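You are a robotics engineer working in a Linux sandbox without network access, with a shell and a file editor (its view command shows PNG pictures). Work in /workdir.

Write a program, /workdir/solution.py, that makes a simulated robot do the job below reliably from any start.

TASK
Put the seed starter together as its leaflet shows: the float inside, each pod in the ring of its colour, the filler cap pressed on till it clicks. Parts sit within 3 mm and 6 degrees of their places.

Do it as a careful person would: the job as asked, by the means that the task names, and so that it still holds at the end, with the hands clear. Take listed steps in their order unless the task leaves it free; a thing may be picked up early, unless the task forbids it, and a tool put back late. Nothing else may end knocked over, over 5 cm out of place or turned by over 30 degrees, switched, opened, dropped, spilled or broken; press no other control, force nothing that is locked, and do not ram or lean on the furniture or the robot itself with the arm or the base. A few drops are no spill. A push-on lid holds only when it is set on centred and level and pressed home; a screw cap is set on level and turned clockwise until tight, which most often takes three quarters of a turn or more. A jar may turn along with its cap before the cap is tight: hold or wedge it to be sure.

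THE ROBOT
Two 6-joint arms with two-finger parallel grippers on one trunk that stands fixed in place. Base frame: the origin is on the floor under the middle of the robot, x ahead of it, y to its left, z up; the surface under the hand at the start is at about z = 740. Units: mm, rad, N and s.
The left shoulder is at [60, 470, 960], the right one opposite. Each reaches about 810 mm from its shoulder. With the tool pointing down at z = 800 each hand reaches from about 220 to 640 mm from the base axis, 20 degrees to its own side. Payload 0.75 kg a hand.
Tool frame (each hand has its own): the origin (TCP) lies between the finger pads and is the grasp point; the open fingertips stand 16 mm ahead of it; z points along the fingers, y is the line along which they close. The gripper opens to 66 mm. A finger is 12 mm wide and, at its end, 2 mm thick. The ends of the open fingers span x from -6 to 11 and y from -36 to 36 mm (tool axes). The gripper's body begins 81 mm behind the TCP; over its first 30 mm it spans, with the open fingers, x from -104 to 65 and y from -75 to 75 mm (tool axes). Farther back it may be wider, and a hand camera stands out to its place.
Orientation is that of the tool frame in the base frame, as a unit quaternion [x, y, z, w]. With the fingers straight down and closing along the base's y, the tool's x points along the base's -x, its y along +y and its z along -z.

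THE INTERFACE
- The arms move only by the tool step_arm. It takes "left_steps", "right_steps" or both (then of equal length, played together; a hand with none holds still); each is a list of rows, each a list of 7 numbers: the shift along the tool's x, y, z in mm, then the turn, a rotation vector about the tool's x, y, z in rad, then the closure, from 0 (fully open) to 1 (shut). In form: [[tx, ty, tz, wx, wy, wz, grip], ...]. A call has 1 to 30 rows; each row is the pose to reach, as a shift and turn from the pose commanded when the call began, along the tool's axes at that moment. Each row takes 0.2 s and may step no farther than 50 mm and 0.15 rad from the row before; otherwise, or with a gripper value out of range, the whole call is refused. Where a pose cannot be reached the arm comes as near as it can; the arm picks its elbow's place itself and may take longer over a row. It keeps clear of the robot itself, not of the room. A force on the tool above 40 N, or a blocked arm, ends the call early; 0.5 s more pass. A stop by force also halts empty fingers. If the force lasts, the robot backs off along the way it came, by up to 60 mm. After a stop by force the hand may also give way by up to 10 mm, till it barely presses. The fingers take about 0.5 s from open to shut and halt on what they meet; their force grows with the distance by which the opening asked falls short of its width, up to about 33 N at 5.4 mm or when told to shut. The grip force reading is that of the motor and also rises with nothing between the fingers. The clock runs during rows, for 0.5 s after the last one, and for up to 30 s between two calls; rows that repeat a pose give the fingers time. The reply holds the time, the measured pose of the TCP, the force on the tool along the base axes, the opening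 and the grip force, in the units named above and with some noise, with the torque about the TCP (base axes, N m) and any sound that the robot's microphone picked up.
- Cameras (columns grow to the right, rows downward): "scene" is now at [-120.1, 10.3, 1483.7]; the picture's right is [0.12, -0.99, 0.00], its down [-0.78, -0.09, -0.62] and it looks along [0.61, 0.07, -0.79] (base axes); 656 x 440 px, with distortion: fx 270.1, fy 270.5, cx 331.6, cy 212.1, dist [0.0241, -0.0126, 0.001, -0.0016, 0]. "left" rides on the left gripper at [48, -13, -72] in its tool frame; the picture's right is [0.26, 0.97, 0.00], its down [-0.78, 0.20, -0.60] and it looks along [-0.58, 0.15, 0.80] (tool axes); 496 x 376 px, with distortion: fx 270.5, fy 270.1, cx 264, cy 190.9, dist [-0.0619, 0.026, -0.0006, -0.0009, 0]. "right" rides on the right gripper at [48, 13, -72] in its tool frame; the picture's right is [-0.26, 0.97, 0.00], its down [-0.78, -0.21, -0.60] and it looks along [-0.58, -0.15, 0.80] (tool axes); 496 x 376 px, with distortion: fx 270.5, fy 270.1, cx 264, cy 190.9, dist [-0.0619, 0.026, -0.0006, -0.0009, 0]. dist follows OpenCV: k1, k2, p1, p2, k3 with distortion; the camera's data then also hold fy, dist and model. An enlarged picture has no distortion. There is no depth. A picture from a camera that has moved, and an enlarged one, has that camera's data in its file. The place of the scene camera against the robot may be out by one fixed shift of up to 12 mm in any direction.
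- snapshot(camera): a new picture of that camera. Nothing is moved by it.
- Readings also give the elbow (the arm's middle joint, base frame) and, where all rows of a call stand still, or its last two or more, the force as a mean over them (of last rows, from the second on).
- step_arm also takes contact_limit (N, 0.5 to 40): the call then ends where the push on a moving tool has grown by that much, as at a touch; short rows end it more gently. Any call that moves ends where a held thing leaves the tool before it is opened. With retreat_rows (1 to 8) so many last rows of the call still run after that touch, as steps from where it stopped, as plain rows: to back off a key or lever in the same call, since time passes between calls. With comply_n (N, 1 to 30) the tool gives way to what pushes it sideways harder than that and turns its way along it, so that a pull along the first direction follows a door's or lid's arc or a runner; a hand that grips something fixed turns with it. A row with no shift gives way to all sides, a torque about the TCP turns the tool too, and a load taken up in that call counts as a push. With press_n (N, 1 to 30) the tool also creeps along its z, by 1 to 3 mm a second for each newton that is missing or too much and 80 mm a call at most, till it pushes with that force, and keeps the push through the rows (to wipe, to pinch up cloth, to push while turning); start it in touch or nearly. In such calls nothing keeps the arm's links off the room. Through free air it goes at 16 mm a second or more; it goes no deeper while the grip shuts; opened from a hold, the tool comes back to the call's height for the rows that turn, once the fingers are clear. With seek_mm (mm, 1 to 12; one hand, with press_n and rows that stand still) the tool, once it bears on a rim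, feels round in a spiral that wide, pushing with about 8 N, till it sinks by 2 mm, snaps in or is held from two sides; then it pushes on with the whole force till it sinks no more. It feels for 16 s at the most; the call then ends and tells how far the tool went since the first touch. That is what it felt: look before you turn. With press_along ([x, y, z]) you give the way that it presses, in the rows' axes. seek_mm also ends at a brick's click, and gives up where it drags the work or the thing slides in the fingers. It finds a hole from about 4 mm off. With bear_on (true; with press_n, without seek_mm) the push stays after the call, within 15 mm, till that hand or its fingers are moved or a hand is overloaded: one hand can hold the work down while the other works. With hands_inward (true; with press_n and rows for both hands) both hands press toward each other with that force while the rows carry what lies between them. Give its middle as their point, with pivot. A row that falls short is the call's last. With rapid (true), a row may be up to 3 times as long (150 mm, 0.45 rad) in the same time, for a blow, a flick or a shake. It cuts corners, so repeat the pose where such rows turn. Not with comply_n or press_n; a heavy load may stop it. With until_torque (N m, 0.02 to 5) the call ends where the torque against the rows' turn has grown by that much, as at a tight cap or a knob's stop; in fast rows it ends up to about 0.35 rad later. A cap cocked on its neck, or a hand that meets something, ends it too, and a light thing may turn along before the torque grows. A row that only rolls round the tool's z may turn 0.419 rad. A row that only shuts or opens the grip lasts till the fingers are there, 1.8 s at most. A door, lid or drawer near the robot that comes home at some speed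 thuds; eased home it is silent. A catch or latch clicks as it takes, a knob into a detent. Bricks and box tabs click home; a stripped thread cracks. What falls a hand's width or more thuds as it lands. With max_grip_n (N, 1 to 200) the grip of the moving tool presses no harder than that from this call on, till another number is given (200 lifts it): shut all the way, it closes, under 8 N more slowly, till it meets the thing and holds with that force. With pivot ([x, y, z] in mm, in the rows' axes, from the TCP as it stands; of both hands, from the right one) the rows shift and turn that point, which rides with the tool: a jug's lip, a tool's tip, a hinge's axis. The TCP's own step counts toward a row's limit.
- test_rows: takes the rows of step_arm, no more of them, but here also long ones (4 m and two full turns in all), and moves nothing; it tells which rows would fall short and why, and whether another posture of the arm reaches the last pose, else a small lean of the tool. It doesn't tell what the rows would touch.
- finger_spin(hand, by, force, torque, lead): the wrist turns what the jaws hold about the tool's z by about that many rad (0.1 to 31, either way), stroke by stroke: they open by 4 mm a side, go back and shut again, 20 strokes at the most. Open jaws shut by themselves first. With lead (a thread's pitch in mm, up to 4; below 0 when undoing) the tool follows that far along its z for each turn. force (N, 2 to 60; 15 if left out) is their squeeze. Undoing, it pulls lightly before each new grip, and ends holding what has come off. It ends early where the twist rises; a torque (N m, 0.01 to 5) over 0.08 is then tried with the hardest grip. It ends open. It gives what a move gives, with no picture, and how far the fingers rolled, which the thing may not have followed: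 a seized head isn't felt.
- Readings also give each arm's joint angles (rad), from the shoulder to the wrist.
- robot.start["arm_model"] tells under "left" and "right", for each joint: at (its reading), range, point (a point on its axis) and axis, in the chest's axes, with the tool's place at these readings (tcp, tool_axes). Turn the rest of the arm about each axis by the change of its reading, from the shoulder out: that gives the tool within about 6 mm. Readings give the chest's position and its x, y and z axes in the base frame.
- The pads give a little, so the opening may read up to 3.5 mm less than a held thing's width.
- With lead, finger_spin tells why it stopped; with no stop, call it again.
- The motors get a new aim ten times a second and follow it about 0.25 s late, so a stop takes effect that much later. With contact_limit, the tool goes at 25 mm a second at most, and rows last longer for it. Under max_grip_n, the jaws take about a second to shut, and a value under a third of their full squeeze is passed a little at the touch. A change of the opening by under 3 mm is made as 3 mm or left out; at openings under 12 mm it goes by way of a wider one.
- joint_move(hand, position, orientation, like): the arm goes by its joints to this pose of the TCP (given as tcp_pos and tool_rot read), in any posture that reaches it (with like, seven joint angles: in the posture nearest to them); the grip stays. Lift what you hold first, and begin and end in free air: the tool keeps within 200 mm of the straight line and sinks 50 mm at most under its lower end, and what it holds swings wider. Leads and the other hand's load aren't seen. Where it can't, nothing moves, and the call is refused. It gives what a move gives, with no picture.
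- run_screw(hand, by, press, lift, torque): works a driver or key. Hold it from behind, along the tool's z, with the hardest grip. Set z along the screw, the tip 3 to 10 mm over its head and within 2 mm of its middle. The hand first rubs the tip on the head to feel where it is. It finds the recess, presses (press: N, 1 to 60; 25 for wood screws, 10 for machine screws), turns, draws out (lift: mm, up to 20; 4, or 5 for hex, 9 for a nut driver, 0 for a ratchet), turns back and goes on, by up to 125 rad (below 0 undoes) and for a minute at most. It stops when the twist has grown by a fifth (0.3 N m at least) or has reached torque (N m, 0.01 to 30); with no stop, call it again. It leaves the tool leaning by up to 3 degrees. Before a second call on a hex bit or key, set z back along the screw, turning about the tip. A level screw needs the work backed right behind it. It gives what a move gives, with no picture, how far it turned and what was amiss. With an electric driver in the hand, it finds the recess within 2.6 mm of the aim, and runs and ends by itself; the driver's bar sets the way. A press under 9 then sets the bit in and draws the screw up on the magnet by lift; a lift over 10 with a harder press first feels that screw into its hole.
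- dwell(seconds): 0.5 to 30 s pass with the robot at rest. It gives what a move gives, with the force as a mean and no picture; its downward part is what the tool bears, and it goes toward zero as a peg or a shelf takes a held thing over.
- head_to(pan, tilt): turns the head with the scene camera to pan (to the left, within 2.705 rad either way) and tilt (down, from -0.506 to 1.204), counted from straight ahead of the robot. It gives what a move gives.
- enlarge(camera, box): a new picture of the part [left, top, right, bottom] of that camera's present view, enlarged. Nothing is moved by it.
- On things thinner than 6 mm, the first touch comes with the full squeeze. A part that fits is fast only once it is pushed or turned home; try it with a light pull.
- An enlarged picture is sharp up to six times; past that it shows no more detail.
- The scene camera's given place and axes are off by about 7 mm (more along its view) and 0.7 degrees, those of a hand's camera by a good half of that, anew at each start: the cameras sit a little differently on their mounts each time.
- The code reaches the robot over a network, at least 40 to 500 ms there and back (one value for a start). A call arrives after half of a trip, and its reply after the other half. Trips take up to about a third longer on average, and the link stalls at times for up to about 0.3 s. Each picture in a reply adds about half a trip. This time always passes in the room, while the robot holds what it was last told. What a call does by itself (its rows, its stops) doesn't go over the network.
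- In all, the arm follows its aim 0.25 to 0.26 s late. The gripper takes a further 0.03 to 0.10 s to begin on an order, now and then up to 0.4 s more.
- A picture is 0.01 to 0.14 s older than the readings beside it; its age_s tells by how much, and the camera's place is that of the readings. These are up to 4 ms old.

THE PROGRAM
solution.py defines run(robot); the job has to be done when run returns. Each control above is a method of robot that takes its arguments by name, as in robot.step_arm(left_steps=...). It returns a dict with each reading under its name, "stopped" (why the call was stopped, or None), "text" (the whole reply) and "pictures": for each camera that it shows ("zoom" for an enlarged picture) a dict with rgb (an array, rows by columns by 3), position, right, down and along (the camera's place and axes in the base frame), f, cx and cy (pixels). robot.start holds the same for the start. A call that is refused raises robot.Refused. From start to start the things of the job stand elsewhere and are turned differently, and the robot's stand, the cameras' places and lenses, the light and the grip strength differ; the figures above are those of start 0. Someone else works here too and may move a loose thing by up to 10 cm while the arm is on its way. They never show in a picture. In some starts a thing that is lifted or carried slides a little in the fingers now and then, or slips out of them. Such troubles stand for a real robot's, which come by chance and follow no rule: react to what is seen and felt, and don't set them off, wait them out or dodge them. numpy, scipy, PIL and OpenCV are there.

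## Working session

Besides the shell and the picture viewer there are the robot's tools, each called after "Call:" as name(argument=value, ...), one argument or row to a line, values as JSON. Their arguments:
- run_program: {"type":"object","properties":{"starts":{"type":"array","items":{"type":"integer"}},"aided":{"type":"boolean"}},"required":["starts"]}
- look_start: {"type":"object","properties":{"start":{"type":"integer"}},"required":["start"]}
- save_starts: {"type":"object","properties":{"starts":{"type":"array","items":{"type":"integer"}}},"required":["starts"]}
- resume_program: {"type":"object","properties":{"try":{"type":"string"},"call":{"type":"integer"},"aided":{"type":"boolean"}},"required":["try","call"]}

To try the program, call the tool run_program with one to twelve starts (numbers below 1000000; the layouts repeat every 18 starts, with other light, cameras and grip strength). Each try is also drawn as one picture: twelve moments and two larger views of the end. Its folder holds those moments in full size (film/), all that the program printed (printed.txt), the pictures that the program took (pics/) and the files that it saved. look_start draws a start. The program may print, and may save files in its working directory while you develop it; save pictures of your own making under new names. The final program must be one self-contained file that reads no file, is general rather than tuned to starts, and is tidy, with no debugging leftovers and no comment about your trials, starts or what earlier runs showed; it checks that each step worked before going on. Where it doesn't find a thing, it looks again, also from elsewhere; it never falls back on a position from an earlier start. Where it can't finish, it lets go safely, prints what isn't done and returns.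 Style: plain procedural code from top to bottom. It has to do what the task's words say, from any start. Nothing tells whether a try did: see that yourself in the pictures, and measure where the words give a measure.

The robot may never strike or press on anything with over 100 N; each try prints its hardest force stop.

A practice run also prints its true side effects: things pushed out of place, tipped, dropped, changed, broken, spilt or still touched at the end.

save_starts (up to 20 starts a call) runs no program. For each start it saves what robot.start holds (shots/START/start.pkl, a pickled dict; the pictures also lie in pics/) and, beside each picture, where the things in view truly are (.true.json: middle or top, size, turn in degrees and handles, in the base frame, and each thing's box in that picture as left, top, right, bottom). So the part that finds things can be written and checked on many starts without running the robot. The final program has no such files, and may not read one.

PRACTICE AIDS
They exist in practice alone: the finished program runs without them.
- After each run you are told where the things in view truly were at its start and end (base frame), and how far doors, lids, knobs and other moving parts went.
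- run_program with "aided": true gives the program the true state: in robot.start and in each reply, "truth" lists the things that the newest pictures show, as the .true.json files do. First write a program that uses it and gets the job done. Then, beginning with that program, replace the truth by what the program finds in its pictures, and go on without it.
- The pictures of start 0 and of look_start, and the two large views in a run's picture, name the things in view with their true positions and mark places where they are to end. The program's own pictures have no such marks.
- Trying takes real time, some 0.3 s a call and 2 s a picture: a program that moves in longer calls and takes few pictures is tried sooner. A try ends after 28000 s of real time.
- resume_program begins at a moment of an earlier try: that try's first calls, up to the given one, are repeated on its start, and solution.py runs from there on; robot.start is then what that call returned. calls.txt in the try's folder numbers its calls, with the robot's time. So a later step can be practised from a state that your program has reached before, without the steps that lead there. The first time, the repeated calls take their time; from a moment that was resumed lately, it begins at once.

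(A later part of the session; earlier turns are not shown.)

```bash
cd /workdir; cat src/50_views.py; sed -n 1,230p src/60_world.py
```

```text
# ---------------------------------------------------------------- taking pictures

SCENE = {}


def cover_arms(view, own=None):
    """Marks what the grippers and arms hide."""
    cover = np.zeros(view["image"].shape[:2], np.uint8)
    cube = np.array([(x, y, z) for x in (-1, 1) for y in (-1, 1) for z in (-1, 1)])
    for hand in HANDS:
        held = ARM[hand]["held"]
        gap = ARM[hand]["how"]["width"] if held else ARM[hand]["gap"]
        pieces = [apply(tool(hand), piece) for piece in gripper_pieces(gap)[:2 if hand == own else None]]
        if own is None:
            q = ARM[hand]["q"]
            links = [SHOULDER[hand], SHOULDER[hand] + rz(q[0]) @ ry(q[1]) @ UPPER_ARM, apply(tool(hand), (0, 0, -HAND))]
            pieces += [np.vstack([a + 35 * cube, b + 35 * cube]) for a, b in zip(links, links[1:])]
        for piece in pieces:
            local = apply(inv(view["T"]), piece)
            if local[:, 2].min() > 3:
                pixels = to_pixels(view, local)
                cv2.fillConvexPoly(cover, cv2.convexHull(np.round(pixels).astype(np.int32)), 1)
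    view["cover"] = cv2.dilate(cover, np.ones((7, 7), np.uint8))
    return view


def scene_box(robot, centre, width):
    """An enlarged picture of the scene camera, round a pixel of its whole picture."""
    size = np.array(SCENE["whole"]["image"].shape[1::-1])
    half = size * np.clip(width / size[0], 1 / 6, 1) / 2
    centre = np.clip(centre, half, size - half)
    box = [int(value) for value in (*(centre - half), *(centre + half))]
    view = make_view(robot.enlarge(camera="scene", box=box)["pictures"]["zoom"])
    view["T"] = SCENE["fix"] @ view["T"]
    return cover_arms(view)


def zoom(robot, point, span=300):
    """An enlarged picture of the scene camera, span mm wide, round a point."""
    whole = SCENE["whole"]
    return scene_box(robot, project(whole, point), span * whole["f"][0] / apply(inv(whole["T"]), point)[2])


def flattened(views):
    """Pictures from one eye, redrawn as one picture of the table, as if the camera looked straight down."""
    eye = views[0]["T"][:3, 3]
    x, y = np.meshgrid(980 - np.arange(840.0), 680 - np.arange(1360.0), indexing="ij")
    ground = np.stack([x, y, np.full(x.shape, TABLE)], axis=-1).reshape(-1, 3)
    image, hidden, best = np.zeros(x.shape + (3,), np.float32), np.ones(x.shape, np.uint8), np.zeros(x.shape)
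    for view in views:
        pixels = project(view, ground).reshape(x.shape + (2,))
        margin = np.minimum(pixels, np.array(view["image"].shape[1::-1]) - 1 - pixels).min(axis=-1)
        better = margin > best
        image[better] = sample(view["image"], pixels)[better]
        hidden[better] = sample(view["cover"], pixels)[better]
        best = np.maximum(best, margin)
    return dict(T=pose(eye, [[0, -1, 0], [-1, 0, 0], [0, 0, -1]]), f=np.full(2, eye[2] - TABLE), dist=[0] * 5,
                centre=np.array([680 - eye[1], 980 - eye[0]]), image=image, cover=hidden)


def overview(robot):
    """The whole table, from six enlarged pictures of the scene camera."""
    corners = project(SCENE["whole"], [(190, 560, TABLE), (190, -560, TABLE), (980, 0, TABLE)])
    low, size = corners.min(axis=0), np.ptp(corners, axis=0)
    return flattened([scene_box(robot, low + size * (column / 6, row), 0.36 * size[0])
                      for row in (0.26, 0.74) for column in (1, 3, 5)])


def hand_view(robot, hand):
    view = make_view(robot.snapshot(camera=hand)["pictures"][hand])
    view["T"] = tool(hand) @ ARM[hand]["mount"]
    return cover_arms(view, hand)


def find_mount(robot, hand):
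    """Finds how the hand's camera sits on the gripper, from the edges of the open fingers. The lightest of all
    pictures so far is kept for each pixel, so that only the fingers stay dark."""
    view = make_view(robot.snapshot(camera=hand)["pictures"][hand])
    view["image"] = ARM[hand]["backdrop"] = np.maximum(view["image"], ARM[hand]["backdrop"])
    view["T"] = inv(ARM[hand]["read"]) @ view["T"]
    fingers = [(finger_edges(ARM[hand]["gap"]), pose())]
    edges = edges_in_view(view, fingers, pose(), pitch=10)
    _, normals = edge_pixels(view, pose(), edges)
    shifts = np.stack(np.meshgrid(*[np.arange(-16, 17, 2.0)] * 3), axis=-1).reshape(-1, 1, 3)
    pixels = project(view, (edges[0] + shifts).reshape(-1, 3)).reshape(len(shifts), -1, 2)
    light = np.clip(cv2.GaussianBlur(view["image"].max(axis=-1), (0, 0), 1.5), 30, 130) / 100
    score = (sample(light, pixels + 4 * normals) - sample(light, pixels - 4 * normals)).mean(axis=1)
    best = max((fit(view, fingers, pose(shift[0]), [5, 5, 5, 0.4, 0.4, 0.4], spreads=(6, 4, 3, 2, 1, 1))
                for shift in shifts[np.argsort(-score)[:8]]), key=lambda found: found["share"])
    ARM[hand]["mount"] = inv(best["T"]) @ view["T"]
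    note("mount", hand, best["share"], best["strength"], difference(best["T"], pose()) / DEGREES)  #D
    return best["share"] > 0.95


def go_to_joints(robot, hand, stations):
    """Goes through the given joint angles at travelling speed."""
    stations = np.array([ARM[hand]["q"], *stations])
    fine = np.vstack([np.linspace(a, b, 12)[:-1] for a, b in zip(stations, stations[1:])] + [stations[-1]])
    tips = np.array([forward(hand, q)[:3, 3] for q in fine])
    rows = np.maximum(np.linalg.norm(np.diff(tips, axis=0), axis=1) / 34,
                      np.abs(np.diff(fine, axis=0) / [1, 1, 1, 1.3, 1.3, 1.3]).max(axis=1) / 0.075)
    rows = np.r_[0, np.cumsum(rows + 1e-6)]
    marks = eased(int(rows[-1]) + 2) * rows[-1]
    follow(robot, hand, np.stack([np.interp(marks, rows, column) for column in fine.T], axis=1))


def get_ready(robot, hand):
    """Opens a hand, takes its arm aside and gets to know its camera."""
    set_jaws(robot, hand, 66)
    find_mount(robot, hand)
    for turn in (0, 0.3, 0.6):
        go_to_joints(robot, hand, [PARK - (turn * np.sign(SHOULDER[hand][1]), 0, 0, 0, 0, 0)])
        if find_mount(robot, hand):
            break
    ARM[hand]["ready"] = True


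# ---------------------------------------------------------------- where the things are

THINGS = []
KIT = [("tank", None), ("deck", None), ("lamp", None), ("tray", None), ("post", None), ("float", None), ("cap", None),
       *[("pod", colour) for colour in COLOURS * 2], *[("dome", None)] * 6]
ROUND = ("float", "cap", "pod", "dome")
SEEN = dict(tank=0.5, deck=0.55, lamp=0.55, tray=0.7, post=0.68, float=0.55, cap=0.55, pod=0.5, dome=0.55)
STANDING = [10, 10, 0.7, 0.4, 0.4, 4]
FALLEN = ([8, 8, 2, 1, 1, 10], [8, 8, 5, 8, 8, 10])  # resting as guessed, or else propped on something
AREA = ((200, 780), (-560, 560))
EIGHT_WAYS = np.arange(8) * np.pi / 4


def one(kind):
    return next(thing for thing in THINGS if thing["kind"] == kind)


def name_of(thing):
    return f"{thing['colour']} pod" if thing["kind"] == "pod" else thing["kind"]


def known(*but):
    return [thing for thing in THINGS if thing["T"] is not None and not any(thing is other for other in but)]


def shapes(things, frame=np.eye(4)):
    return [(thing["shape"], inv(frame) @ thing["T"]) for thing in things]


def joined(group):
    """One shape of several."""
    return [dict(piece, frame=T @ piece["frame"]) for shape, T in group for piece in shape]


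def load_of(base):
    """A thing with all that sits in or on it."""
    return [base] + [part for thing in THINGS if thing["on"] is base for part in load_of(thing)]


def assembly():
    return load_of(one("tank"))


def places(thing):
    """The free places of a part in the seed starter: (the thing that takes it, its pose there)."""
    kind, tank, deck, post = thing["kind"], one("tank"), one("deck"), one("post")
    spots = []
    if kind in ("float", "deck", "post"):
        spots = [(tank, {"float": (40, -100, 8), "deck": (0, 0, 77), "post": (104, 0, 40)}[kind])]
    elif kind == "cap" and deck["on"]:
        spots = [(deck, (-36, -100, 6.3))]
    elif kind == "pod" and deck["on"]:
        spots = [(deck, (x, y, -39.6)) for (x, y), colour in zip(RINGS, deck["colour"]) if colour == thing["colour"]]
    elif kind == "dome":
        spots = [(pod, (0, 0, 59)) for pod in known() if pod["kind"] == "pod" and pod["on"]]
    elif kind == "lamp" and post["on"]:
        spots = [(post, (-104, 0, 180))]
    spots = [(base, base["T"] @ pose(spot)) for base, spot in spots]
    taken = [other["T"][:3, 3] for other in known(thing) if other["kind"] == kind]
    return [(base, T) for base, T in spots if all(norm(T[:3, 3] - p) > 20 for p in taken)]


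def distance(points, things):
    """The least distance of points from the rough bodies of things."""
    least = np.inf
    for thing in things:
        x, y, z = apply(inv(thing["T"]), points).T
        for cx, cy, hx, hy, r, low, high in BULK[thing["kind"]]:
            dx, dy = np.abs(x - cx) - hx + r, np.abs(y - cy) - hy + r
            side = np.hypot(np.maximum(dx, 0), np.maximum(dy, 0)) + np.minimum(np.maximum(dx, dy), 0) - r
            up = np.maximum(low - z, z - high)
            least = min(least, np.where((side > 0) & (up > 0), np.hypot(side, up), np.maximum(side, up)).min())
    return least


@cache
def skin(kind):
    """Points all over the rough body of a kind of thing."""
    points = []
    for x, y, hx, hy, r, low, high in BULK[kind]:
        base, way = outline(np.array([hx - r, hy - r], float), r, 12)
        for z in np.linspace(low, high, int((high - low) / 15) + 2):
            points += [np.c_[base + way * r + (x, y), np.full(len(way), z)], [(x, y, z)]]
        grid = np.mgrid[-1:1:(hx // 10 + 1) * 1j, -1:1:(hy // 10 + 1) * 1j].reshape(2, -1).T
        points.append(np.c_[grid * (hx - r, hy - r) + (x, y), np.full(len(grid), low)])
    return np.vstack(points)


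def edge_maps(view, colour):
    """Two maps at a third of the size that tell the direction of edges of a colour."""
    if colour not in view.setdefault("maps", {}):
        small = cv2.resize(view["image"], None, fx=1 / 3, fy=1 / 3, interpolation=cv2.INTER_AREA)
        value = np.log(small + 15) / 0.4 if colour == "any" else likeness(small, colour)[..., None]
        gy, gx = np.gradient(np.atleast_3d(cv2.GaussianBlur(value.astype(np.float32), (0, 0), 0.9)), axis=(0, 1))
        size = (np.sqrt(np.mean(gx * gx + gy * gy, axis=-1)) + 0.05) / view.get("news", 1)
        if colour == "any":
            view["maps"][colour] = [np.mean(m, axis=-1) / size ** 2 for m in (gx * gx - gy * gy, 2 * gx * gy)]
        else:
            view["maps"][colour] = [-g[..., 0] / size for g in (gx, gy)]
    return view["maps"][colour]


def likely_poses(view, shape, attitudes, cell, area):
    """Searches a flattened picture for a shape in the given attitudes (poses over the origin), cell by cell of
    an area. Gives (score, pose) for each likely pose."""
    found = []
    blank = dict(view, cover=None)
    counts = [max(1, round((high - low) / cell)) for low, high in area]
    half = np.array([(high - low) / count / 2 for (low, high), count in zip(area, counts)])
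    for index in np.ndindex(*counts):
        middle = np.array(area)[:, 0] + (2 * np.array(index) + 1) * half
        for attitude in attitudes:
            T = shifted(attitude, (*middle, 0))
            edges = edges_in_view(blank, [(shape, pose())], T)
            if len(edges[0]) < 12:
                continue
            pixels, normals = edge_pixels(view, T, edges)
            level = apply(T, edges[0])[:, 2].mean()
            scale = view["f"][0] / (view["T"][2, 3] - level) / 3
            reach = (half[::-1] * scale).astype(int) + 2
            spots = np.round((pixels - 1) / 3).astype(int)
            low, high = spots.min(axis=0), spots.max(axis=0) + 1
            score = 0
            for colour in set(edges[3]):
                pick = edges[3] == colour
                nx, ny = normals[pick].T
                weights = (nx * nx - ny * ny, 2 * nx * ny) if colour == "any" else (nx, ny)
                for image, weight in zip(edge_maps(view, colour), weights):
                    stamp = np.zeros((high - low)[::-1], np.float32)
                    np.add.at(stamp, tuple((spots[pick] - low).T[::-1]), weight / len(spots))
                    patch = cv2.getRectSubPix(image, tuple(map(int, high - low + 2 * reach)),
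                                              tuple(map(float, (low + high - 1) / 2)))
                    score = score + cv2.matchTemplate(patch, stamp, cv2.TM_CCORR)
            for row, column in np.argwhere((score >= cv2.dilate(score, np.ones((9, 9)))) & (score > 0.15)):
                found.append((score[row, column] * len(spots) ** 0.5,
                              shifted(T, np.r_[reach[::-1] - (row, column), 0] / scale)))
    return found


def ranked(options):
    return [option for _, option in sorted(options, key=lambda pair: -pair[0])]


def in_sight(view, points, things):
    """The pixels of points, and which of them are in the picture and not hidden."""
    pixels, cover = project(view, points), view["cover"]
    clear = np.all((pixels > 0) & (pixels < np.array(cover.shape[::-1]) - 1), axis=1)
    clear[clear] = cover[pixels[clear, 1].astype(int), pixels[clear, 0].astype(int)] == 0
    return pixels, clear & ~crossed(points, view["T"][:3, 3] - points, shapes(things))


def milkiness(view, dome, T):
    """The share of a dome's inside that is as colourless as it should be; not a number if too little of it shows."""
    points = apply(T, [rz(turn) @ (r, 0, z) for r, z in ((12, 10), (11, 20), (5, 16)) for turn in EIGHT_WAYS])
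    pixels, clear = in_sight(view, points, known(dome))
    clear &= ~crossed(points, points - view["T"][:3, 3], shapes([o for o in known(dome) if o["kind"] == "dome"]))
    if clear.sum() < 10:
        return np.nan
    rgb = sample(view["image"], pixels[clear, None])[:, 0]
    rgb = rgb / (rgb.max(axis=1, keepdims=True) + 15)
    return np.mean((rgb[:, 1] - rgb[:, 0] > -0.055) & (np.ptp(rgb, axis=1) < 0.25))


def fit_thing(view, thing, T, sigmas, search=0.0):
    """Fits one thing, and tells whether the fit is good. Of two sigmas, the second must give a clearly better fit."""
    group, others, found = [(thing["shape"], pose())], shapes(known(thing)), None
    for sigma in np.atleast_2d(sigmas):
        new = fit_from_afar(view, group, T, sigma, others, search) if search else fit(view, group, T, sigma, others)
        if not found or weight_of(new) > 1.15 * weight_of(found):
            found = dict(new, sigma=sigma)
    found["good"] = found["share"] > SEEN[thing["kind"]] and found["count"] > 10 \
        and (thing["kind"] != "dome" or milkiness(view, thing, found["T"]) > 0.6)
    if found["good"] and "news" in view:
        pixels = project(view, apply(found["T"], edges_in_view(view, group, found["T"], others)[0]))
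        found["news"] = sample(view["news"], (pixels[:, None] - 1) / 3).mean() if len(pixels) else 0
        found["strength"] *= found["news"]
    return found


def middle_of(kind, T):
    return apply(T, skin(kind).mean(axis=0))


def hidden(view, thing, T):
    """The share of a thing at T that other things would hide."""
    points = apply(T, skin(thing["kind"]))
    return crossed(points, view["T"][:3, 3] - points, shapes(known(thing))).mean()


def vacant(view, thing, T, within):
    """Whether a thing can be at T: no other fills that room, but for those that it sits within, and none of its
    own kind shows at that place of the picture."""
    kind, eye = thing["kind"], view["T"][:3, 3]
    ray = unit(middle_of(kind, T) - eye)
    return distance(apply(T, skin(kind)), known(thing, *within)) > -9 and all(
        norm(np.cross(middle_of(kind, other["T"]) - eye, ray)) > 14 for other in known(thing) if other["kind"] == kind)


def unlike(T, poses):
    return all(norm(difference(T, other) / DEGREES) > 9 for other in poses)


def best_fit(view, thing, guesses, sigma, search, tries=6, within=()):
    """The best good fit of a thing, or None, from the first few guesses that are vacant."""
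    results, tried = [], []
    for T in guesses:
        if len(tried) == tries:
            break
        if unlike(T, tried) and vacant(view, thing, T, within):
            tried.append(T)
            found = fit_thing(view, thing, T, sigma, search)
            if found["good"] and unlike(found["T"], thing["disproved"]) and vacant(view, thing, found["T"], within):
                results.append(found)
                if found["share"] > 0.85 and tries < 10:
                    break
    return max(results, key=weight_of, default=None)


def read_rings(view):
    """Reads the colours of the deck's rings."""
    deck = one("deck")
    turn = np.linspace(0, 2 * np.pi, 40)
    circles = np.array([np.c_[x + 24 * np.cos(turn), y + 24 * np.sin(turn), np.full(40, 6)] for x, y in RINGS])
    rgb = sample(view["image"], project(view, apply(deck["T"], circles.reshape(-1, 3))).reshape(6, 40, 2))
    votes = np.array([likeness(rgb, colour).mean(axis=1) for colour in COLOURS * 2])
    deck["colour"] = [COLOURS[k % 3] for k in linear_sum_assignment(-votes.T)[1]]
    deck["shape"] = shape_of("deck", deck["colour"], bool(deck["on"]))
    note("rings", deck["colour"])  #D
```

```bash
cd /workdir; sed -n 231,470p src/60_world.py
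```

```text
def level_scene(robot, things):
    """Corrects the scene camera's given pose, so that things which stand on the table come out level on it."""
    eye = SCENE["whole"]["T"][:3, 3]
    sure, pull = np.diag(1 / (np.array([7, 7, 8, 0.7, 0.7, 0.7]) * DEGREES) ** 2), np.zeros(6)
    for thing in things:
        view = zoom(robot, thing["T"][:3, 3] + (0, 0, 30), 380)
        found = fit_thing(view, thing, thing["T"], [9, 9, 9, 1, 1, 2], 6)
        if found["good"]:
            thing["T"] = found["T"]
            effect = np.eye(6)
            effect[:3, 3:] = np.cross(np.eye(3), found["T"][:3, 3] - eye).T
            level = pose((*found["T"][:2, 3], TABLE), rz(yaw_of(found["T"])))
            weight = effect[2:5].T @ np.linalg.inv(np.linalg.inv(found["sure"])[2:5, 2:5])
            sure += weight @ effect[2:5]
            pull += weight @ difference(level, found["T"])[2:5]
    step = np.linalg.solve(sure, pull)
    SCENE.update(fix=nudged(pose(eye), step) @ pose(-eye), level=True)
    SCENE["whole"]["T"] = SCENE["fix"] @ SCENE["whole"]["T"]
    for thing in known():
        thing["T"] = SCENE["fix"] @ thing["T"]
    note("level", step / DEGREES)  #D


def standing(kind, level=TABLE, widest=180):
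    turns = np.radians([0] if kind in ROUND else np.arange(-widest, widest, 3))
    return [pose((0, 0, level), rz(turn)) for turn in turns]


def lying(kind, level, turns):
    return [pose((0, 0, level + height), rz(turn) @ ry(np.radians(tip)) @ rz(np.radians(roll)))
            for tip, roll, height in FALLS.get(kind, []) for turn in (turns if tip < 180 else [0])]


def seek_standing(view, thing, area, cell):
    """Looks for a thing in the tray, then upright on the table. A full tray is known by its pods."""
    kind, tray, looks, found = thing["kind"], one("tray"), thing["shape"], None
    if kind == "tray" and not any(pod["handled"] for pod in THINGS if pod["kind"] == "pod"):
        looks = looks + joined([(shape_of("pod", "any"), pose(hole)) for hole in TRAY_HOLES["pod"]])
    if kind in TRAY_HOLES and tray["T"] is not None:
        holes = [tray["T"] @ pose(hole) for hole in TRAY_HOLES[kind]]
        found = best_fit(view, thing, holes, [3, 3, 1, 1, 1, 1], 4, 6, [tray])
    for widest in [180] if kind in ROUND else [48, 180] if kind != "post" else []:
        if not found:
            guesses = ranked(likely_poses(view, looks, standing(kind, widest=widest), cell, area))
            guesses = (T for T in guesses if distance(apply(T, [(0, 0, 2)]), known(thing)) > 0)
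            found = best_fit(view, thing, guesses, STANDING if SCENE["level"] else [10, 10, 10, 1, 1, 4], 5,
                             6 if kind in ROUND else 9)
    return found


def change_between(view, before):
    """How much two flattened pictures from one eye differ, at a third of their size."""
    now, then = [np.log(cv2.resize(v["image"], None, fx=1 / 3, fy=1 / 3, interpolation=cv2.INTER_AREA) + 15)
                 for v in (view, before)]
    return cv2.dilate(np.abs(now - then - np.median(now - then, axis=(0, 1))).max(axis=-1), np.ones((3, 3)))


def with_news(view, before):
    """A flattened picture with a map, at a third of its size, of how new its edges are: little where they belong to
    known things, or where an earlier picture from the same eye showed them."""
    change = change_between(view, before or view)
    news = np.clip(change / 0.25, 0.2, 1) if before and norm(view["T"] - before["T"]) < 1 else np.ones_like(change)
    for pixel in project(view, edges_in_view(view, shapes(known()), pose(), pitch=2)[0]):
        cv2.circle(news, tuple(map(round, (pixel - 1) / 3)), 1, 0.2, -1)
    return dict(view, maps={}, news=news)


def unchanged(thing, T, change):
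    """Whether the head shows the place of a thing at T plainly, with next to no change there."""
    pixels, clear = in_sight(SCENE["overview"], apply(T, skin(thing["kind"])), known(thing))
    return clear.mean() > 0.5 and sample(change, (pixels[clear, None] - 1) / 3).mean() < 0.12


def seek_fallen(view, thing, area, cell):
    """Looks for a part in any way that it may have come to rest: on the table, on other things, or askew at
    its seat."""
    kind, grounds, guesses = thing["kind"], [(TABLE, area)], []
    for other in known(thing, *in_hands()):
        corners = apply(other["T"], skin(other["kind"]))
        grounds += [(other["T"][2, 3] + top, np.c_[corners.min(axis=0), corners.max(axis=0)][:2])
                    for top in TOPS.get(other["kind"], ())]
    turns = np.radians(np.arange(0, 360, 10 if kind in ROUND else 4))
    for level, area in grounds:
        guesses += likely_poses(view, thing["shape"], standing(kind, level) + lying(kind, level, turns), cell, area)
    change = change_between(SCENE["overview"], thing["before"])
    found = best_fit(view, thing, (T for T in ranked(guesses)[:200] if not unchanged(thing, T, change)), FALLEN, 5, 16)
    results = [found if found and found["news"] > 0.45 else None]
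    for base, place in places(thing):
        if norm(place[:3, 3] - thing["last"]) < 60:
            askew = [place @ pose(R=rz(turn)) @ pose((aside, 0, 4), ry(tilt)) @ pose(R=rz(-turn))
                     for turn in EIGHT_WAYS for aside, tilt in ((5, -0.2), (16, 0.4))]
            results.append(best_fit(view, thing, askew, FALLEN[1], 5, 16, assembly()))
    found = max(results, key=weight_of)
    if found and hidden(view, thing, found["T"]) > 0.4:
        thing["last"] = middle_of(kind, found["T"])
        return None
    note("fallen?", found and (found["T"][:3, 3], found["share"], found["count"], found["news"]))  #D
    return found if found and found["count"] > 18 else None


def seek(view, thing, area=AREA):
    """Looks for a thing where it belongs, then standing, then fallen. Tells whether it was found."""
    kind = thing["kind"]
    for base, place in places(thing) if thing["handled"] else []:
        found = best_fit(view, thing, [place], [1.5, 1.5, 1, 1, 1, 1], 0, within=assembly())
        if found and norm(difference(found["T"], place)[:3]) < 3:
            thing.update(T=place, on=base, shape=shape_of(kind, thing["colour"], seated=True))
            return True
    view, cell = with_news(view, thing["before"]), (view["T"][2, 3] - TABLE) / (3 if kind in ROUND else 0.6)
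    found, fallen = seek_standing(view, thing, area, cell), None
    doubtful = not found or thing["handled"] and (found["share"] < 0.8 or found["count"] < 20)
    if doubtful and thing["before"] and kind not in ("tank", "tray"):
        fallen = seek_fallen(view, thing, area, cell)
    thing["fallen"] = weight_of(fallen) > 1.1 * weight_of(found)
    found = fallen if thing["fallen"] else found
    if found:
        thing["T"] = found["T"]
        note("found", name_of(thing), found["T"][:3, 3], found["T"][:3, 2], np.degrees(yaw_of(found["T"])), found["share"], found["count"], found["strength"], thing["fallen"])  #D
    return bool(found)


def best_attitude(view, thing, tilts, search):
    """The best fit of a fallen part in a close picture, tried from the given tilts off its supposed attitude."""
    kind = thing["kind"]
    middle = pose(middle_of(kind, pose()))
    swings = [tilt * rz(turn)[0] for tilt in np.radians(tilts) for turn in EIGHT_WAYS if kind in ROUND]
    best = fit_thing(view, thing, thing["T"], FALLEN, search)
    if best["share"] < 0.85:
        tilted = [fit_thing(view, thing, thing["T"] @ middle @ pose(R=rot(swing)) @ inv(middle), FALLEN[1], search)
                  for swing in swings]
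        best = max([best, *[found for found in tilted if weight_of(found) > 1.15 * weight_of(best)]], key=weight_of)
    note("attitude", name_of(thing), best["T"][:3, 3], best["T"][:3, 2], best["share"], best["visible"])  #D
    return best


def examine(robot, thing):
    """Looks closely at how a fallen part lies."""
    view = zoom(robot, middle_of(thing["kind"], thing["T"]), 300)
    found = best_attitude(view, thing, (25, 50, 90, 130, 170), 6)
    if found["good"] and found["count"] > 40:
        thing["T"] = found["T"]
    keep_picture(view)  #D


def forget(thing):
    """Takes it that a thing is no longer where it was."""
    thing.update(last=thing["T"][:3, 3], before=thing["before"] or SCENE["overview"], T=None, on=None, searches=0,
                 disproved=[], shape=shape_of(thing["kind"], thing["colour"]))


def disprove(thing):
    """Takes it that a thing was seen wrongly, so that it is not found in the same pose again for a while."""
    thing.update(disproved=[*thing["disproved"][-2:], thing["T"]], T=None, misses=0)


def first_survey(robot, pan):
    """Finds the tank and the deck, levels the scene camera by them, and then finds the rest."""
    for thing in THINGS:
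        thing["T"] = None
    take_in(robot.head_to(pan=pan, tilt=0.85))
    SCENE.update(whole=make_view(robot.snapshot(camera="scene")["pictures"]["scene"]), fix=pose())
    view = overview(robot)
    if not (seek(view, one("tank")) and seek(view, one("deck"))):
        raise Setback("the tank or the deck is not seen")
    level_scene(robot, known())
    view["T"] = SCENE["fix"] @ view["T"]
    read_rings(view)
    SCENE["overview"] = view
    for thing in THINGS:
        if thing["T"] is None:
            seek(view, thing)


def move_along(things, motion):
    for thing in things:
        thing["T"] = motion @ thing["T"]


def refit_assembly(view, search, margin):
    """Finds the tank, with what is in it, near its last place. It counts as moved if that fits better by a margin."""
    parts, T = assembly(), one("tank")["T"]
    group, others = shapes(parts, T), shapes(known(*parts))
    found = still = fit(view, group, T, [0.3, 0.3, 0.1, 0.05, 0.05, 0.1], others, spreads=(1,))
    if still["share"] < 0.8:
        moved = fit_from_afar(view, group, T, [10, 10, 0.3, 0.1, 0.1, 4], others, search)
        found = moved if weight_of(moved) > margin * weight_of(still) else still
        note("assembly", difference(moved["T"], T) / DEGREES, still["share"], moved["share"], weight_of(moved) / (weight_of(still) + 1e-3), found is moved)  #D
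    if found["share"] > 0.35:
        move_along(parts, found["T"] @ inv(T))
    return found["share"] > 0.35


def seek_assembly(view):
    """Looks all over the table for the tank with what is in it."""
    parts, frame = assembly(), one("tank")["T"]
    group = shapes(parts, frame)
    whole = dict(one("tank"), shape=joined(group), before=SCENE["overview"])
    for part in parts:
        part["T"] = None
    found = seek(view, whole)
    for part, (_, T) in zip(parts, group):
        part["T"] = whole["T"] @ T
    return found


def in_hands():
    return [ARM[hand]["held"] for hand in HANDS if ARM[hand]["held"]]


def survey(robot):
    """Checks that everything is where it was, and looks for what is not."""
    view = overview(robot)
    if not refit_assembly(view, 15, 1.05) and not seek_assembly(view):
        raise Setback("the tank is not seen")
    for thing in assembly()[1:]:
        if len(load_of(thing)) == 1 and not (thing["kind"] == "float" and one("deck")["on"]):
            found = fit_thing(view, thing, thing["T"], [1, 1, 0.5, 0.5, 0.5, 1])
            dome = thing["kind"] == "dome"
            if found["share"] < (0.25 if dome else 0.4) and found["visible"] > 20 \
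                    or dome and milkiness(view, thing, thing["T"]) < 0.4:
                note("lost from its seat", name_of(thing), found["share"], milkiness(view, thing, thing["T"]))  #D
                forget(thing)
    for thing in known(*assembly(), *in_hands()):
        found = fit_thing(view, thing, thing["T"], [2, 2, 0.5, 0.5, 0.5, 1])
        if found["good"]:
            thing["T"] = found["T"]
        elif found["visible"] > 14 and found["share"] < 0.85 * SEEN[thing["kind"]]:
            note("lost", name_of(thing), found["share"])  #D
            forget(thing)
    SCENE["overview"] = view
    for thing in THINGS:
        if thing["T"] is None:
            seek(view, thing)
```

```bash
cd /workdir; cat src/70_moves.py
```

```text
# ---------------------------------------------------------------- moving clear of things

PINCH = np.array([3.5, 0, 12])  # where the fingertips meet a thing, in the tool's frame


def hand_points(gap):
    """Points all over a gripper, in the tool's frame."""
    along = np.linspace(0, 1, 7)[:, None, None, None]
    points = np.vstack([(piece + along * (piece[:, None] - piece)).reshape(-1, 3) for piece in gripper_pieces(gap)])
    cells = np.round(points / np.where(points[:, 2:] > -40, 4, 12))
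    return points[np.unique(np.c_[cells, points[:, 2] > -40], axis=0, return_index=True)[1]]


def clearance(points, T, things):
    """How far points that ride with the tool at T stay from the things, the table and the robot's own plate."""
    points = apply(T, points)
    near = [thing for thing in things if norm(thing["T"][:2, 3] - T[:2, 3]) < (260 if thing["kind"] in ROUND else 400)]
    return min(distance(points, near), points[:, 2].min() - TABLE,
               np.maximum(points[:, 0] - 175, points[:, 2] - 836).min())


def raised(hand, T, height):
    """The pose lifted to a height, and drawn in toward the shoulder as far as the arm's reach needs."""
    T = shifted(T, (0, 0, max(height - T[2, 3], 0)))
    inward = unit((SHOULDER[hand] - T[:3, 3]) * (1, 1, 0))
    return min((shifted(T, inward * way) for way in range(0, 240, 15)), key=lambda P: max(strain(hand, P), 0.98))


def travel(robot, hand, goal):
    """Takes the tool to a true pose, by the lowest way that keeps it and its load clear."""
    arm = ARM[hand]
    if norm(goal[:3, 3] - tool(hand)[:3, 3]) > 120:
        arm.update(shift=np.zeros(3), twist=np.eye(3))
    start, points, things = tool(hand), hand_points(arm["gap"]), known(arm["held"])
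    if arm["held"]:
        points = np.vstack([points, apply(arm["hold"], skin(arm["held"]["kind"]))])
    ends = [(T[:3, 3], clearance(points, T, things)) for T in (start, goal)]
    routes = []
    for height in np.arange(min(start[2, 3], goal[2, 3]), 1160, 30):
        stations = [joints(hand, T)[0] for T in (start, raised(hand, start, height), raised(hand, goal, height), goal)]
        spare = 0
        for a, b in zip(stations, stations[1:]):
            for q in np.linspace(a, b, int(np.abs(b - a).max() / 0.04) + 2)[1:]:
                T = true_pose(hand, forward(hand, q))
                need = min(25, *[room - 2 + 0.3 * norm(T[:3, 3] - end) for end, room in ends])
                spare = min(spare, clearance(points, T, things) - need)
        routes.append((spare, stations[1:]))
        if spare > -3:
            break
    spare, stations = max(routes, key=lambda route: route[0])
    note("travel", hand, goal[:3, 3], "height", height, "spare", spare, [round(room) for _, room in ends])  #D
    go_to_joints(robot, hand, stations)


def parked(hand):
    return np.abs(ARM[hand]["q"] - PARK).max() < 0.08


def park(robot, hand):
    if not parked(hand):
        travel(robot, hand, true_pose(hand, forward(hand, PARK)))


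def vantages(hand, point, headings, leans, ways, up=0.0):
    """Tool poses from which its camera shows a point, so far up from the middle of its picture: (how far, pose)."""
    points, found = hand_points(66), []
    for heading, lean, way in product(headings, leans, ways):
        R = rz(heading) @ ry(-np.radians(lean)) @ np.diag([-1, 1, -1])
        T = pose(point, R) @ pose(-apply(ARM[hand]["mount"], (0, -up * way, way)))
        if strain(hand, T) < 0.9 and clearance(points, T, known(*in_hands())) > 30:
            found.append((way - lean, T))
    return [T for _, T in sorted(found, key=lambda option: option[0])]


def watch(robot, hand, point, busy):
    """Brings a free hand to where its camera shows a point from the side, well off the busy points."""
    points, busy = hand_points(66), cKDTree(busy)
    for T in vantages(hand, point, [-np.sign(SHOULDER[hand][1]) * np.pi / 2], (10, 20, 30), range(170, 330, 20)):
        if busy.query(apply(T, points))[0].min() > 45:
            ARM[hand]["grip"] = 0.0
            return travel(robot, hand, T)


def look_over(robot, hand, point, leans=(0, 15, 30)):
    """Brings a free hand to where its camera shows the table round a point. Tells whether it could."""
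    heading = np.arctan2(*(point - SHOULDER[hand])[1::-1])
    options = [T for T in vantages(hand, point, [heading], leans, range(260, 460, 30), 0.3) if T[2, 3] > TABLE + 160]
    if options:
        ARM[hand]["grip"] = 0.0
        travel(robot, hand, options[0])
    return bool(options)


# ---------------------------------------------------------------- looking from the hand


def locate(robot, hand):
    """Takes a picture with the hand's camera, and corrects the tool's pose by the known things in it."""
    view, held, T = hand_view(robot, hand), ARM[hand]["held"], tool(hand)
    centre, sigma = pose(apply(T, (0, 0, 20))), doubt(hand)
    group, others = shapes(known(held), centre), shapes([held] if held else [])
    shift, turn = max(sigma[0], 2.5), np.radians(max(sigma[3], 0.8))
    results = []
    for search, rise, roll in ((0, 0, 0), (1, 0, 0), (0, 1.3, 0), (0, -1.3, 0), (1, 0, 1.3), (1, 0, -1.3), (1, 0, 2.6),
                               (1, 0, -2.6)):
        guess = nudged(centre, np.r_[0, 0, rise * shift, T[:3, 2] * roll * turn])
        found = fit(view, group, guess, sigma, others, search * 2.5 * np.hypot(shift, 300 * turn),
                    (min(2 * shift, 10), 5, 4, 3, 2, 2))
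        surprise = norm(difference(found["T"], centre) / np.repeat([shift, turn], 3))
        results.append((found["share"] * found["strength"] * (1 - 0.01 * surprise ** 2), found))
        if found["share"] > 0.75 and found["count"] > 100 * len(results) ** 0.5 or found["visible"] < 30:
            break
    best = max(results, key=lambda result: result[0])[1]
    note("locate", len(results), sigma[2:4], difference(centre, best["T"]) / DEGREES, best["share"], best["count"])  #D
    view["score"] = best
    if best["share"] > 0.55 and best["count"] > 50:
        correct(hand, centre @ inv(best["T"]) @ T)
        ARM[hand]["seen"] = shifted(ARM[hand]["read"], (0, 0, min(15 * sigma[0], 50)))
        view["T"] = tool(hand) @ ARM[hand]["mount"]
    return view


def surplus(scores, share):
    """How many more edge points agree than a share of them."""
    return sum((score["share"] - share) * score["visible"] for score in scores)


def sighted(hand, motion, scores):
    """Corrects a tool's pose by what its camera showed, and learns from it if the fit was a clear one."""
    T = motion @ tool(hand)
    if sum(score["count"] for score in scores) > 100 and surplus(scores, 0.62) > 0:
        learn(hand, T)
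    correct(hand, T)


def get_bearings(robot, hand):
    """Learns an arm's errors from well above the table, before it comes near anything."""
    large = [thing["T"][:3, 3] for thing in known() if thing["kind"] in ("tank", "deck", "tray", "lamp")]
    large.sort(key=lambda point: norm(point - SHOULDER[hand]))
    for point, leans in zip(large * 2, [(0, 10), (30, 20)] * 3):
        if ARM[hand]["sightings"] < 3 and look_over(robot, hand, point, leans):
            view = locate(robot, hand)
            sighted(hand, pose(), [view["score"]])
            keep_picture(view, hand)  #D
    park(robot, hand)
    if not ARM[hand]["sightings"]:
        raise Setback(f"the {hand} hand's camera does not show the things as it should")


def search_by_hand(robot, thing):
    """Looks for a lost part from the hands, at a few more places each time, beginning where it last was."""
    grid = [np.array([x, y, TABLE]) for x in (280, 460, 640) for y in range(-450, 451, 180)]
    points = [np.r_[thing["last"][:2], TABLE], *sorted(grid, key=lambda point: norm(point - thing["last"]))]
    for _ in range(4):
        point = points[thing["searches"] % len(points)]
        thing["searches"] += 1
        hand = min(HANDS, key=lambda hand: norm(point - SHOULDER[hand]))
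        if look_over(robot, hand, point):
            view = locate(robot, hand)
            keep_picture(view, hand)  #D
            park(robot, hand)
            if seek(flattened([view]), thing, np.clip(point[:2] + [[-150], [150]], *np.transpose(AREA)).T):
                return
    thing["disproved"] = thing["disproved"][1:]


def motions(steps, centre):
    return [nudged(centre, step) @ inv(centre) for step in steps]


def look_at(robot, hand, thing):
    """Finds a standing thing and the tool against each other."""
    view = locate(robot, hand)
    parts = assembly() if thing["kind"] == "tank" else [thing]
    centre, rest = thing["T"], known(*parts)
    found = fit(view, shapes(parts, centre), centre, [3, 3, 2, 1, 1, 1], shapes(rest))
    if thing["fallen"]:
        found = best_attitude(view, thing, (25, 50), 15)
    elif found["share"] < 0.6:
        moved = fit_from_afar(view, shapes(parts, centre), centre, [8, 8, 1, 0.5, 0.5, 3], shapes(rest), 12)
        found = max(found, moved, key=weight_of)
    sure = found["sigma"] if thing["fallen"] else [4, 4, 1, 0.5, 0.5, 2]
    sights = [(view, shapes(parts, centre), shapes(rest), (-1, 1), 3),
              (view, shapes(rest, centre), shapes(parts), (-1, 0), 3)]
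    beliefs = [belief_of(doubt(hand), tool(hand), centre), belief_of(sure, centre, centre)]
    steps, _, scores = adjust(sights, centre, beliefs, [np.zeros(6), difference(found["T"], centre)], (2.5, 2, 1.5, 1.5))
    note("look_at", name_of(thing), *(steps / DEGREES), [(round(s["share"], 2), s["count"]) for s in scores])  #D
    keep_picture(view, hand)  #D
    if scores[0]["share"] < 0.45 or thing["kind"] == "dome" and milkiness(view, thing, found["T"]) < 0.4:
        thing["misses"] += 1
        if thing["kind"] != "tank" and (thing["fallen"] or thing["misses"] > 1):
            disprove(thing)
        raise Setback(f"the {name_of(thing)} is not where it was")
    tool_motion, motion = motions(steps, centre)
    sighted(hand, tool_motion, scores)
    move_along(parts, motion)
    keep_picture(view, hand)  #D


# How far the parts that carry others may have moved unseen (3 x mm, 3 x degrees).
PLAY = dict(tank=[0.5, 0.5, 0.2, 0.1, 0.1, 0.2], deck=[1, 1, 0.3, 0.1, 0.1, 0.4], pod=[1, 1, 0.4, 0.7, 0.7, 0.1],
            post=[0.5, 0.5, 1, 0.6, 0.6, 1])


SLIDE = np.array([3, 1, 3, 2, 5, 2])  # how a held thing may slide and swing between the fingers


def slide_seen(view, thing, grip):
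    """The step by which a held thing has slid or swung between the fingers, if their camera clearly shows one."""
    centre, long = thing["T"], thing["kind"] in ("post", "float")
    sight = view, shapes([thing], centre), (), [1], np.inf
    belief = belief_of(SLIDE * ((3, 1, 3, 1, 1, 1) if long else 1), grip, centre)
    rises = (-10, -15, 5, 10, -20, -25, -30, -35)[:8 if long else 4]
    results = []
    for guess in [None, *product((0,), (0, -5), (0, 8, -8, 16, -16)), *product((0,), rises, (0,)),
                  (0, 0, 25), (0, 0, -25), (-5, 0, 0), (5, 0, 0)]:
        along, rise, swing = guess or (0, 0, 0)
        start = nudged(grip, np.r_[grip[:3, 0] * along + (0, 0, rise), grip[:3, 1] * np.radians(swing)])
        steps, _, (score,) = adjust([sight], centre, [belief], [difference(start @ inv(grip) @ centre, centre)],
                                    (5, 3, 2, 1.5, 1) if guess else (2, 1.5, 1))
        evidence = score["visible"] * (score["strength"] - 0.1) * (1 - 0.004 * steps[0] @ belief @ steps[0])
        if not guess or score["share"] > 0.5:
            results.append((evidence * (1 if guess else 1.2 if long else 1.5), steps[0]))
        if not guess and score["share"] > (0.85 if long else 0.7):
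            break
    note("  slides", [round(r[0]) for r in results])  #D
    return max(results, key=lambda result: result[0])[1]


def check_hold(hand, view):
    """Sees how the held thing lies between the fingers."""
    arm = ARM[hand]
    arm["held"]["T"] = nudged(arm["held"]["T"], slide_seen(view, arm["held"], tool(hand) @ pose(PINCH)))
    arm["hold"] = inv(tool(hand)) @ arm["held"]["T"]


def layers(base):
    """The things that carry one another from the tank up to base, each with all that moves only as it does."""
    found, above = [], []
    while base:
        found.insert(0, [part for part in load_of(base) if not any(part is other for other in above)])
        base, above = base["on"], load_of(base)
    return found


def observe(robot, hand, thing, base):
    """Finds a part, held or just let go, the tool and the part's base against each other: from that hand, from the
    head, and from the other hand if it is watching."""
    arm, helper, groups = ARM[hand], OTHER[hand], layers(base)
    held = arm["held"] is thing
    scene = zoom(robot, (thing["T"][:3, 3] + one("tank")["T"][:3, 3] + (0, 0, 80)) / 2, 440)
    if not refit_assembly(scene, 10, 1.6):
        raise Setback("the tank is not where it was")
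    by_tool, by_slide, by_helper, *by_play = np.eye(3 + len(groups))
    by_group = np.cumsum(by_play, axis=0)
    eyes = [(locate(robot, hand), by_tool), (scene, 0)]
    if not parked(helper):
        eyes.append((locate(robot, helper), by_helper))
    if held:
        check_hold(hand, eyes[0][0])
    grip, centre = tool(hand) @ pose(PINCH), thing["T"]
    beliefs = [belief_of(doubt(hand), grip, centre),
               belief_of(0.6 * SLIDE, grip, centre) if held else belief_of([2, 2, 2, 3, 3, 2], centre, centre),
               belief_of(doubt(helper), tool(helper), centre),
               *[belief_of(PLAY[group[0]["kind"]], group[0]["T"], centre) for group in groups]]
    sights = [(view, shapes([thing], centre), shapes(known(thing)), held * by_tool + by_slide - eye_moves, widest)
              for (view, eye_moves), widest in zip(eyes, (2 if held else 6, 5, 8))]
    sights += [(view, shapes(group, centre), shapes(known(*group)), moves - eye_moves, widest)
               for group, moves in zip(groups, by_group) for (view, eye_moves), widest in zip(eyes, (3, 2, 4))]
    steps, _, scores = adjust(sights, centre, beliefs, np.zeros((len(beliefs), 6)), WIDE)
    note("observe", *(steps[[0, 1, -1]] / DEGREES), [(round(s["share"], 2), s["count"]) for s in scores])  #D
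    keep_picture(eyes[0][0], hand), keep_picture(scene)  #D
    bearings = [scores[len(eyes) + k::len(eyes)] for k in range(len(eyes))]
    if max(score["share"] * (score["count"] > 8) for score in scores[:len(eyes)]) < (0.28 if held else 0.35):
        raise Setback(f"the {name_of(thing)} is not seen where it should be")
    if surplus(bearings[0], 0.45) < -30:
        raise Setback(f"the {hand} hand's camera does not show the tank as it should")
    tool_motion, slide, helper_motion = motions(steps[:3], centre)
    thing["T"] = slide @ centre
    arm["hold"] = inv(tool(hand)) @ thing["T"]
    sighted(hand, tool_motion, bearings[0])
    if not parked(helper):
        sighted(helper, helper_motion, bearings[2])
        keep_picture(eyes[2][0], helper)  #D
    for group, motion in zip(groups, motions(by_group @ steps, centre)):
        move_along(group, motion)
    keep_picture(eyes[0][0], hand), keep_picture(scene)  #D
```

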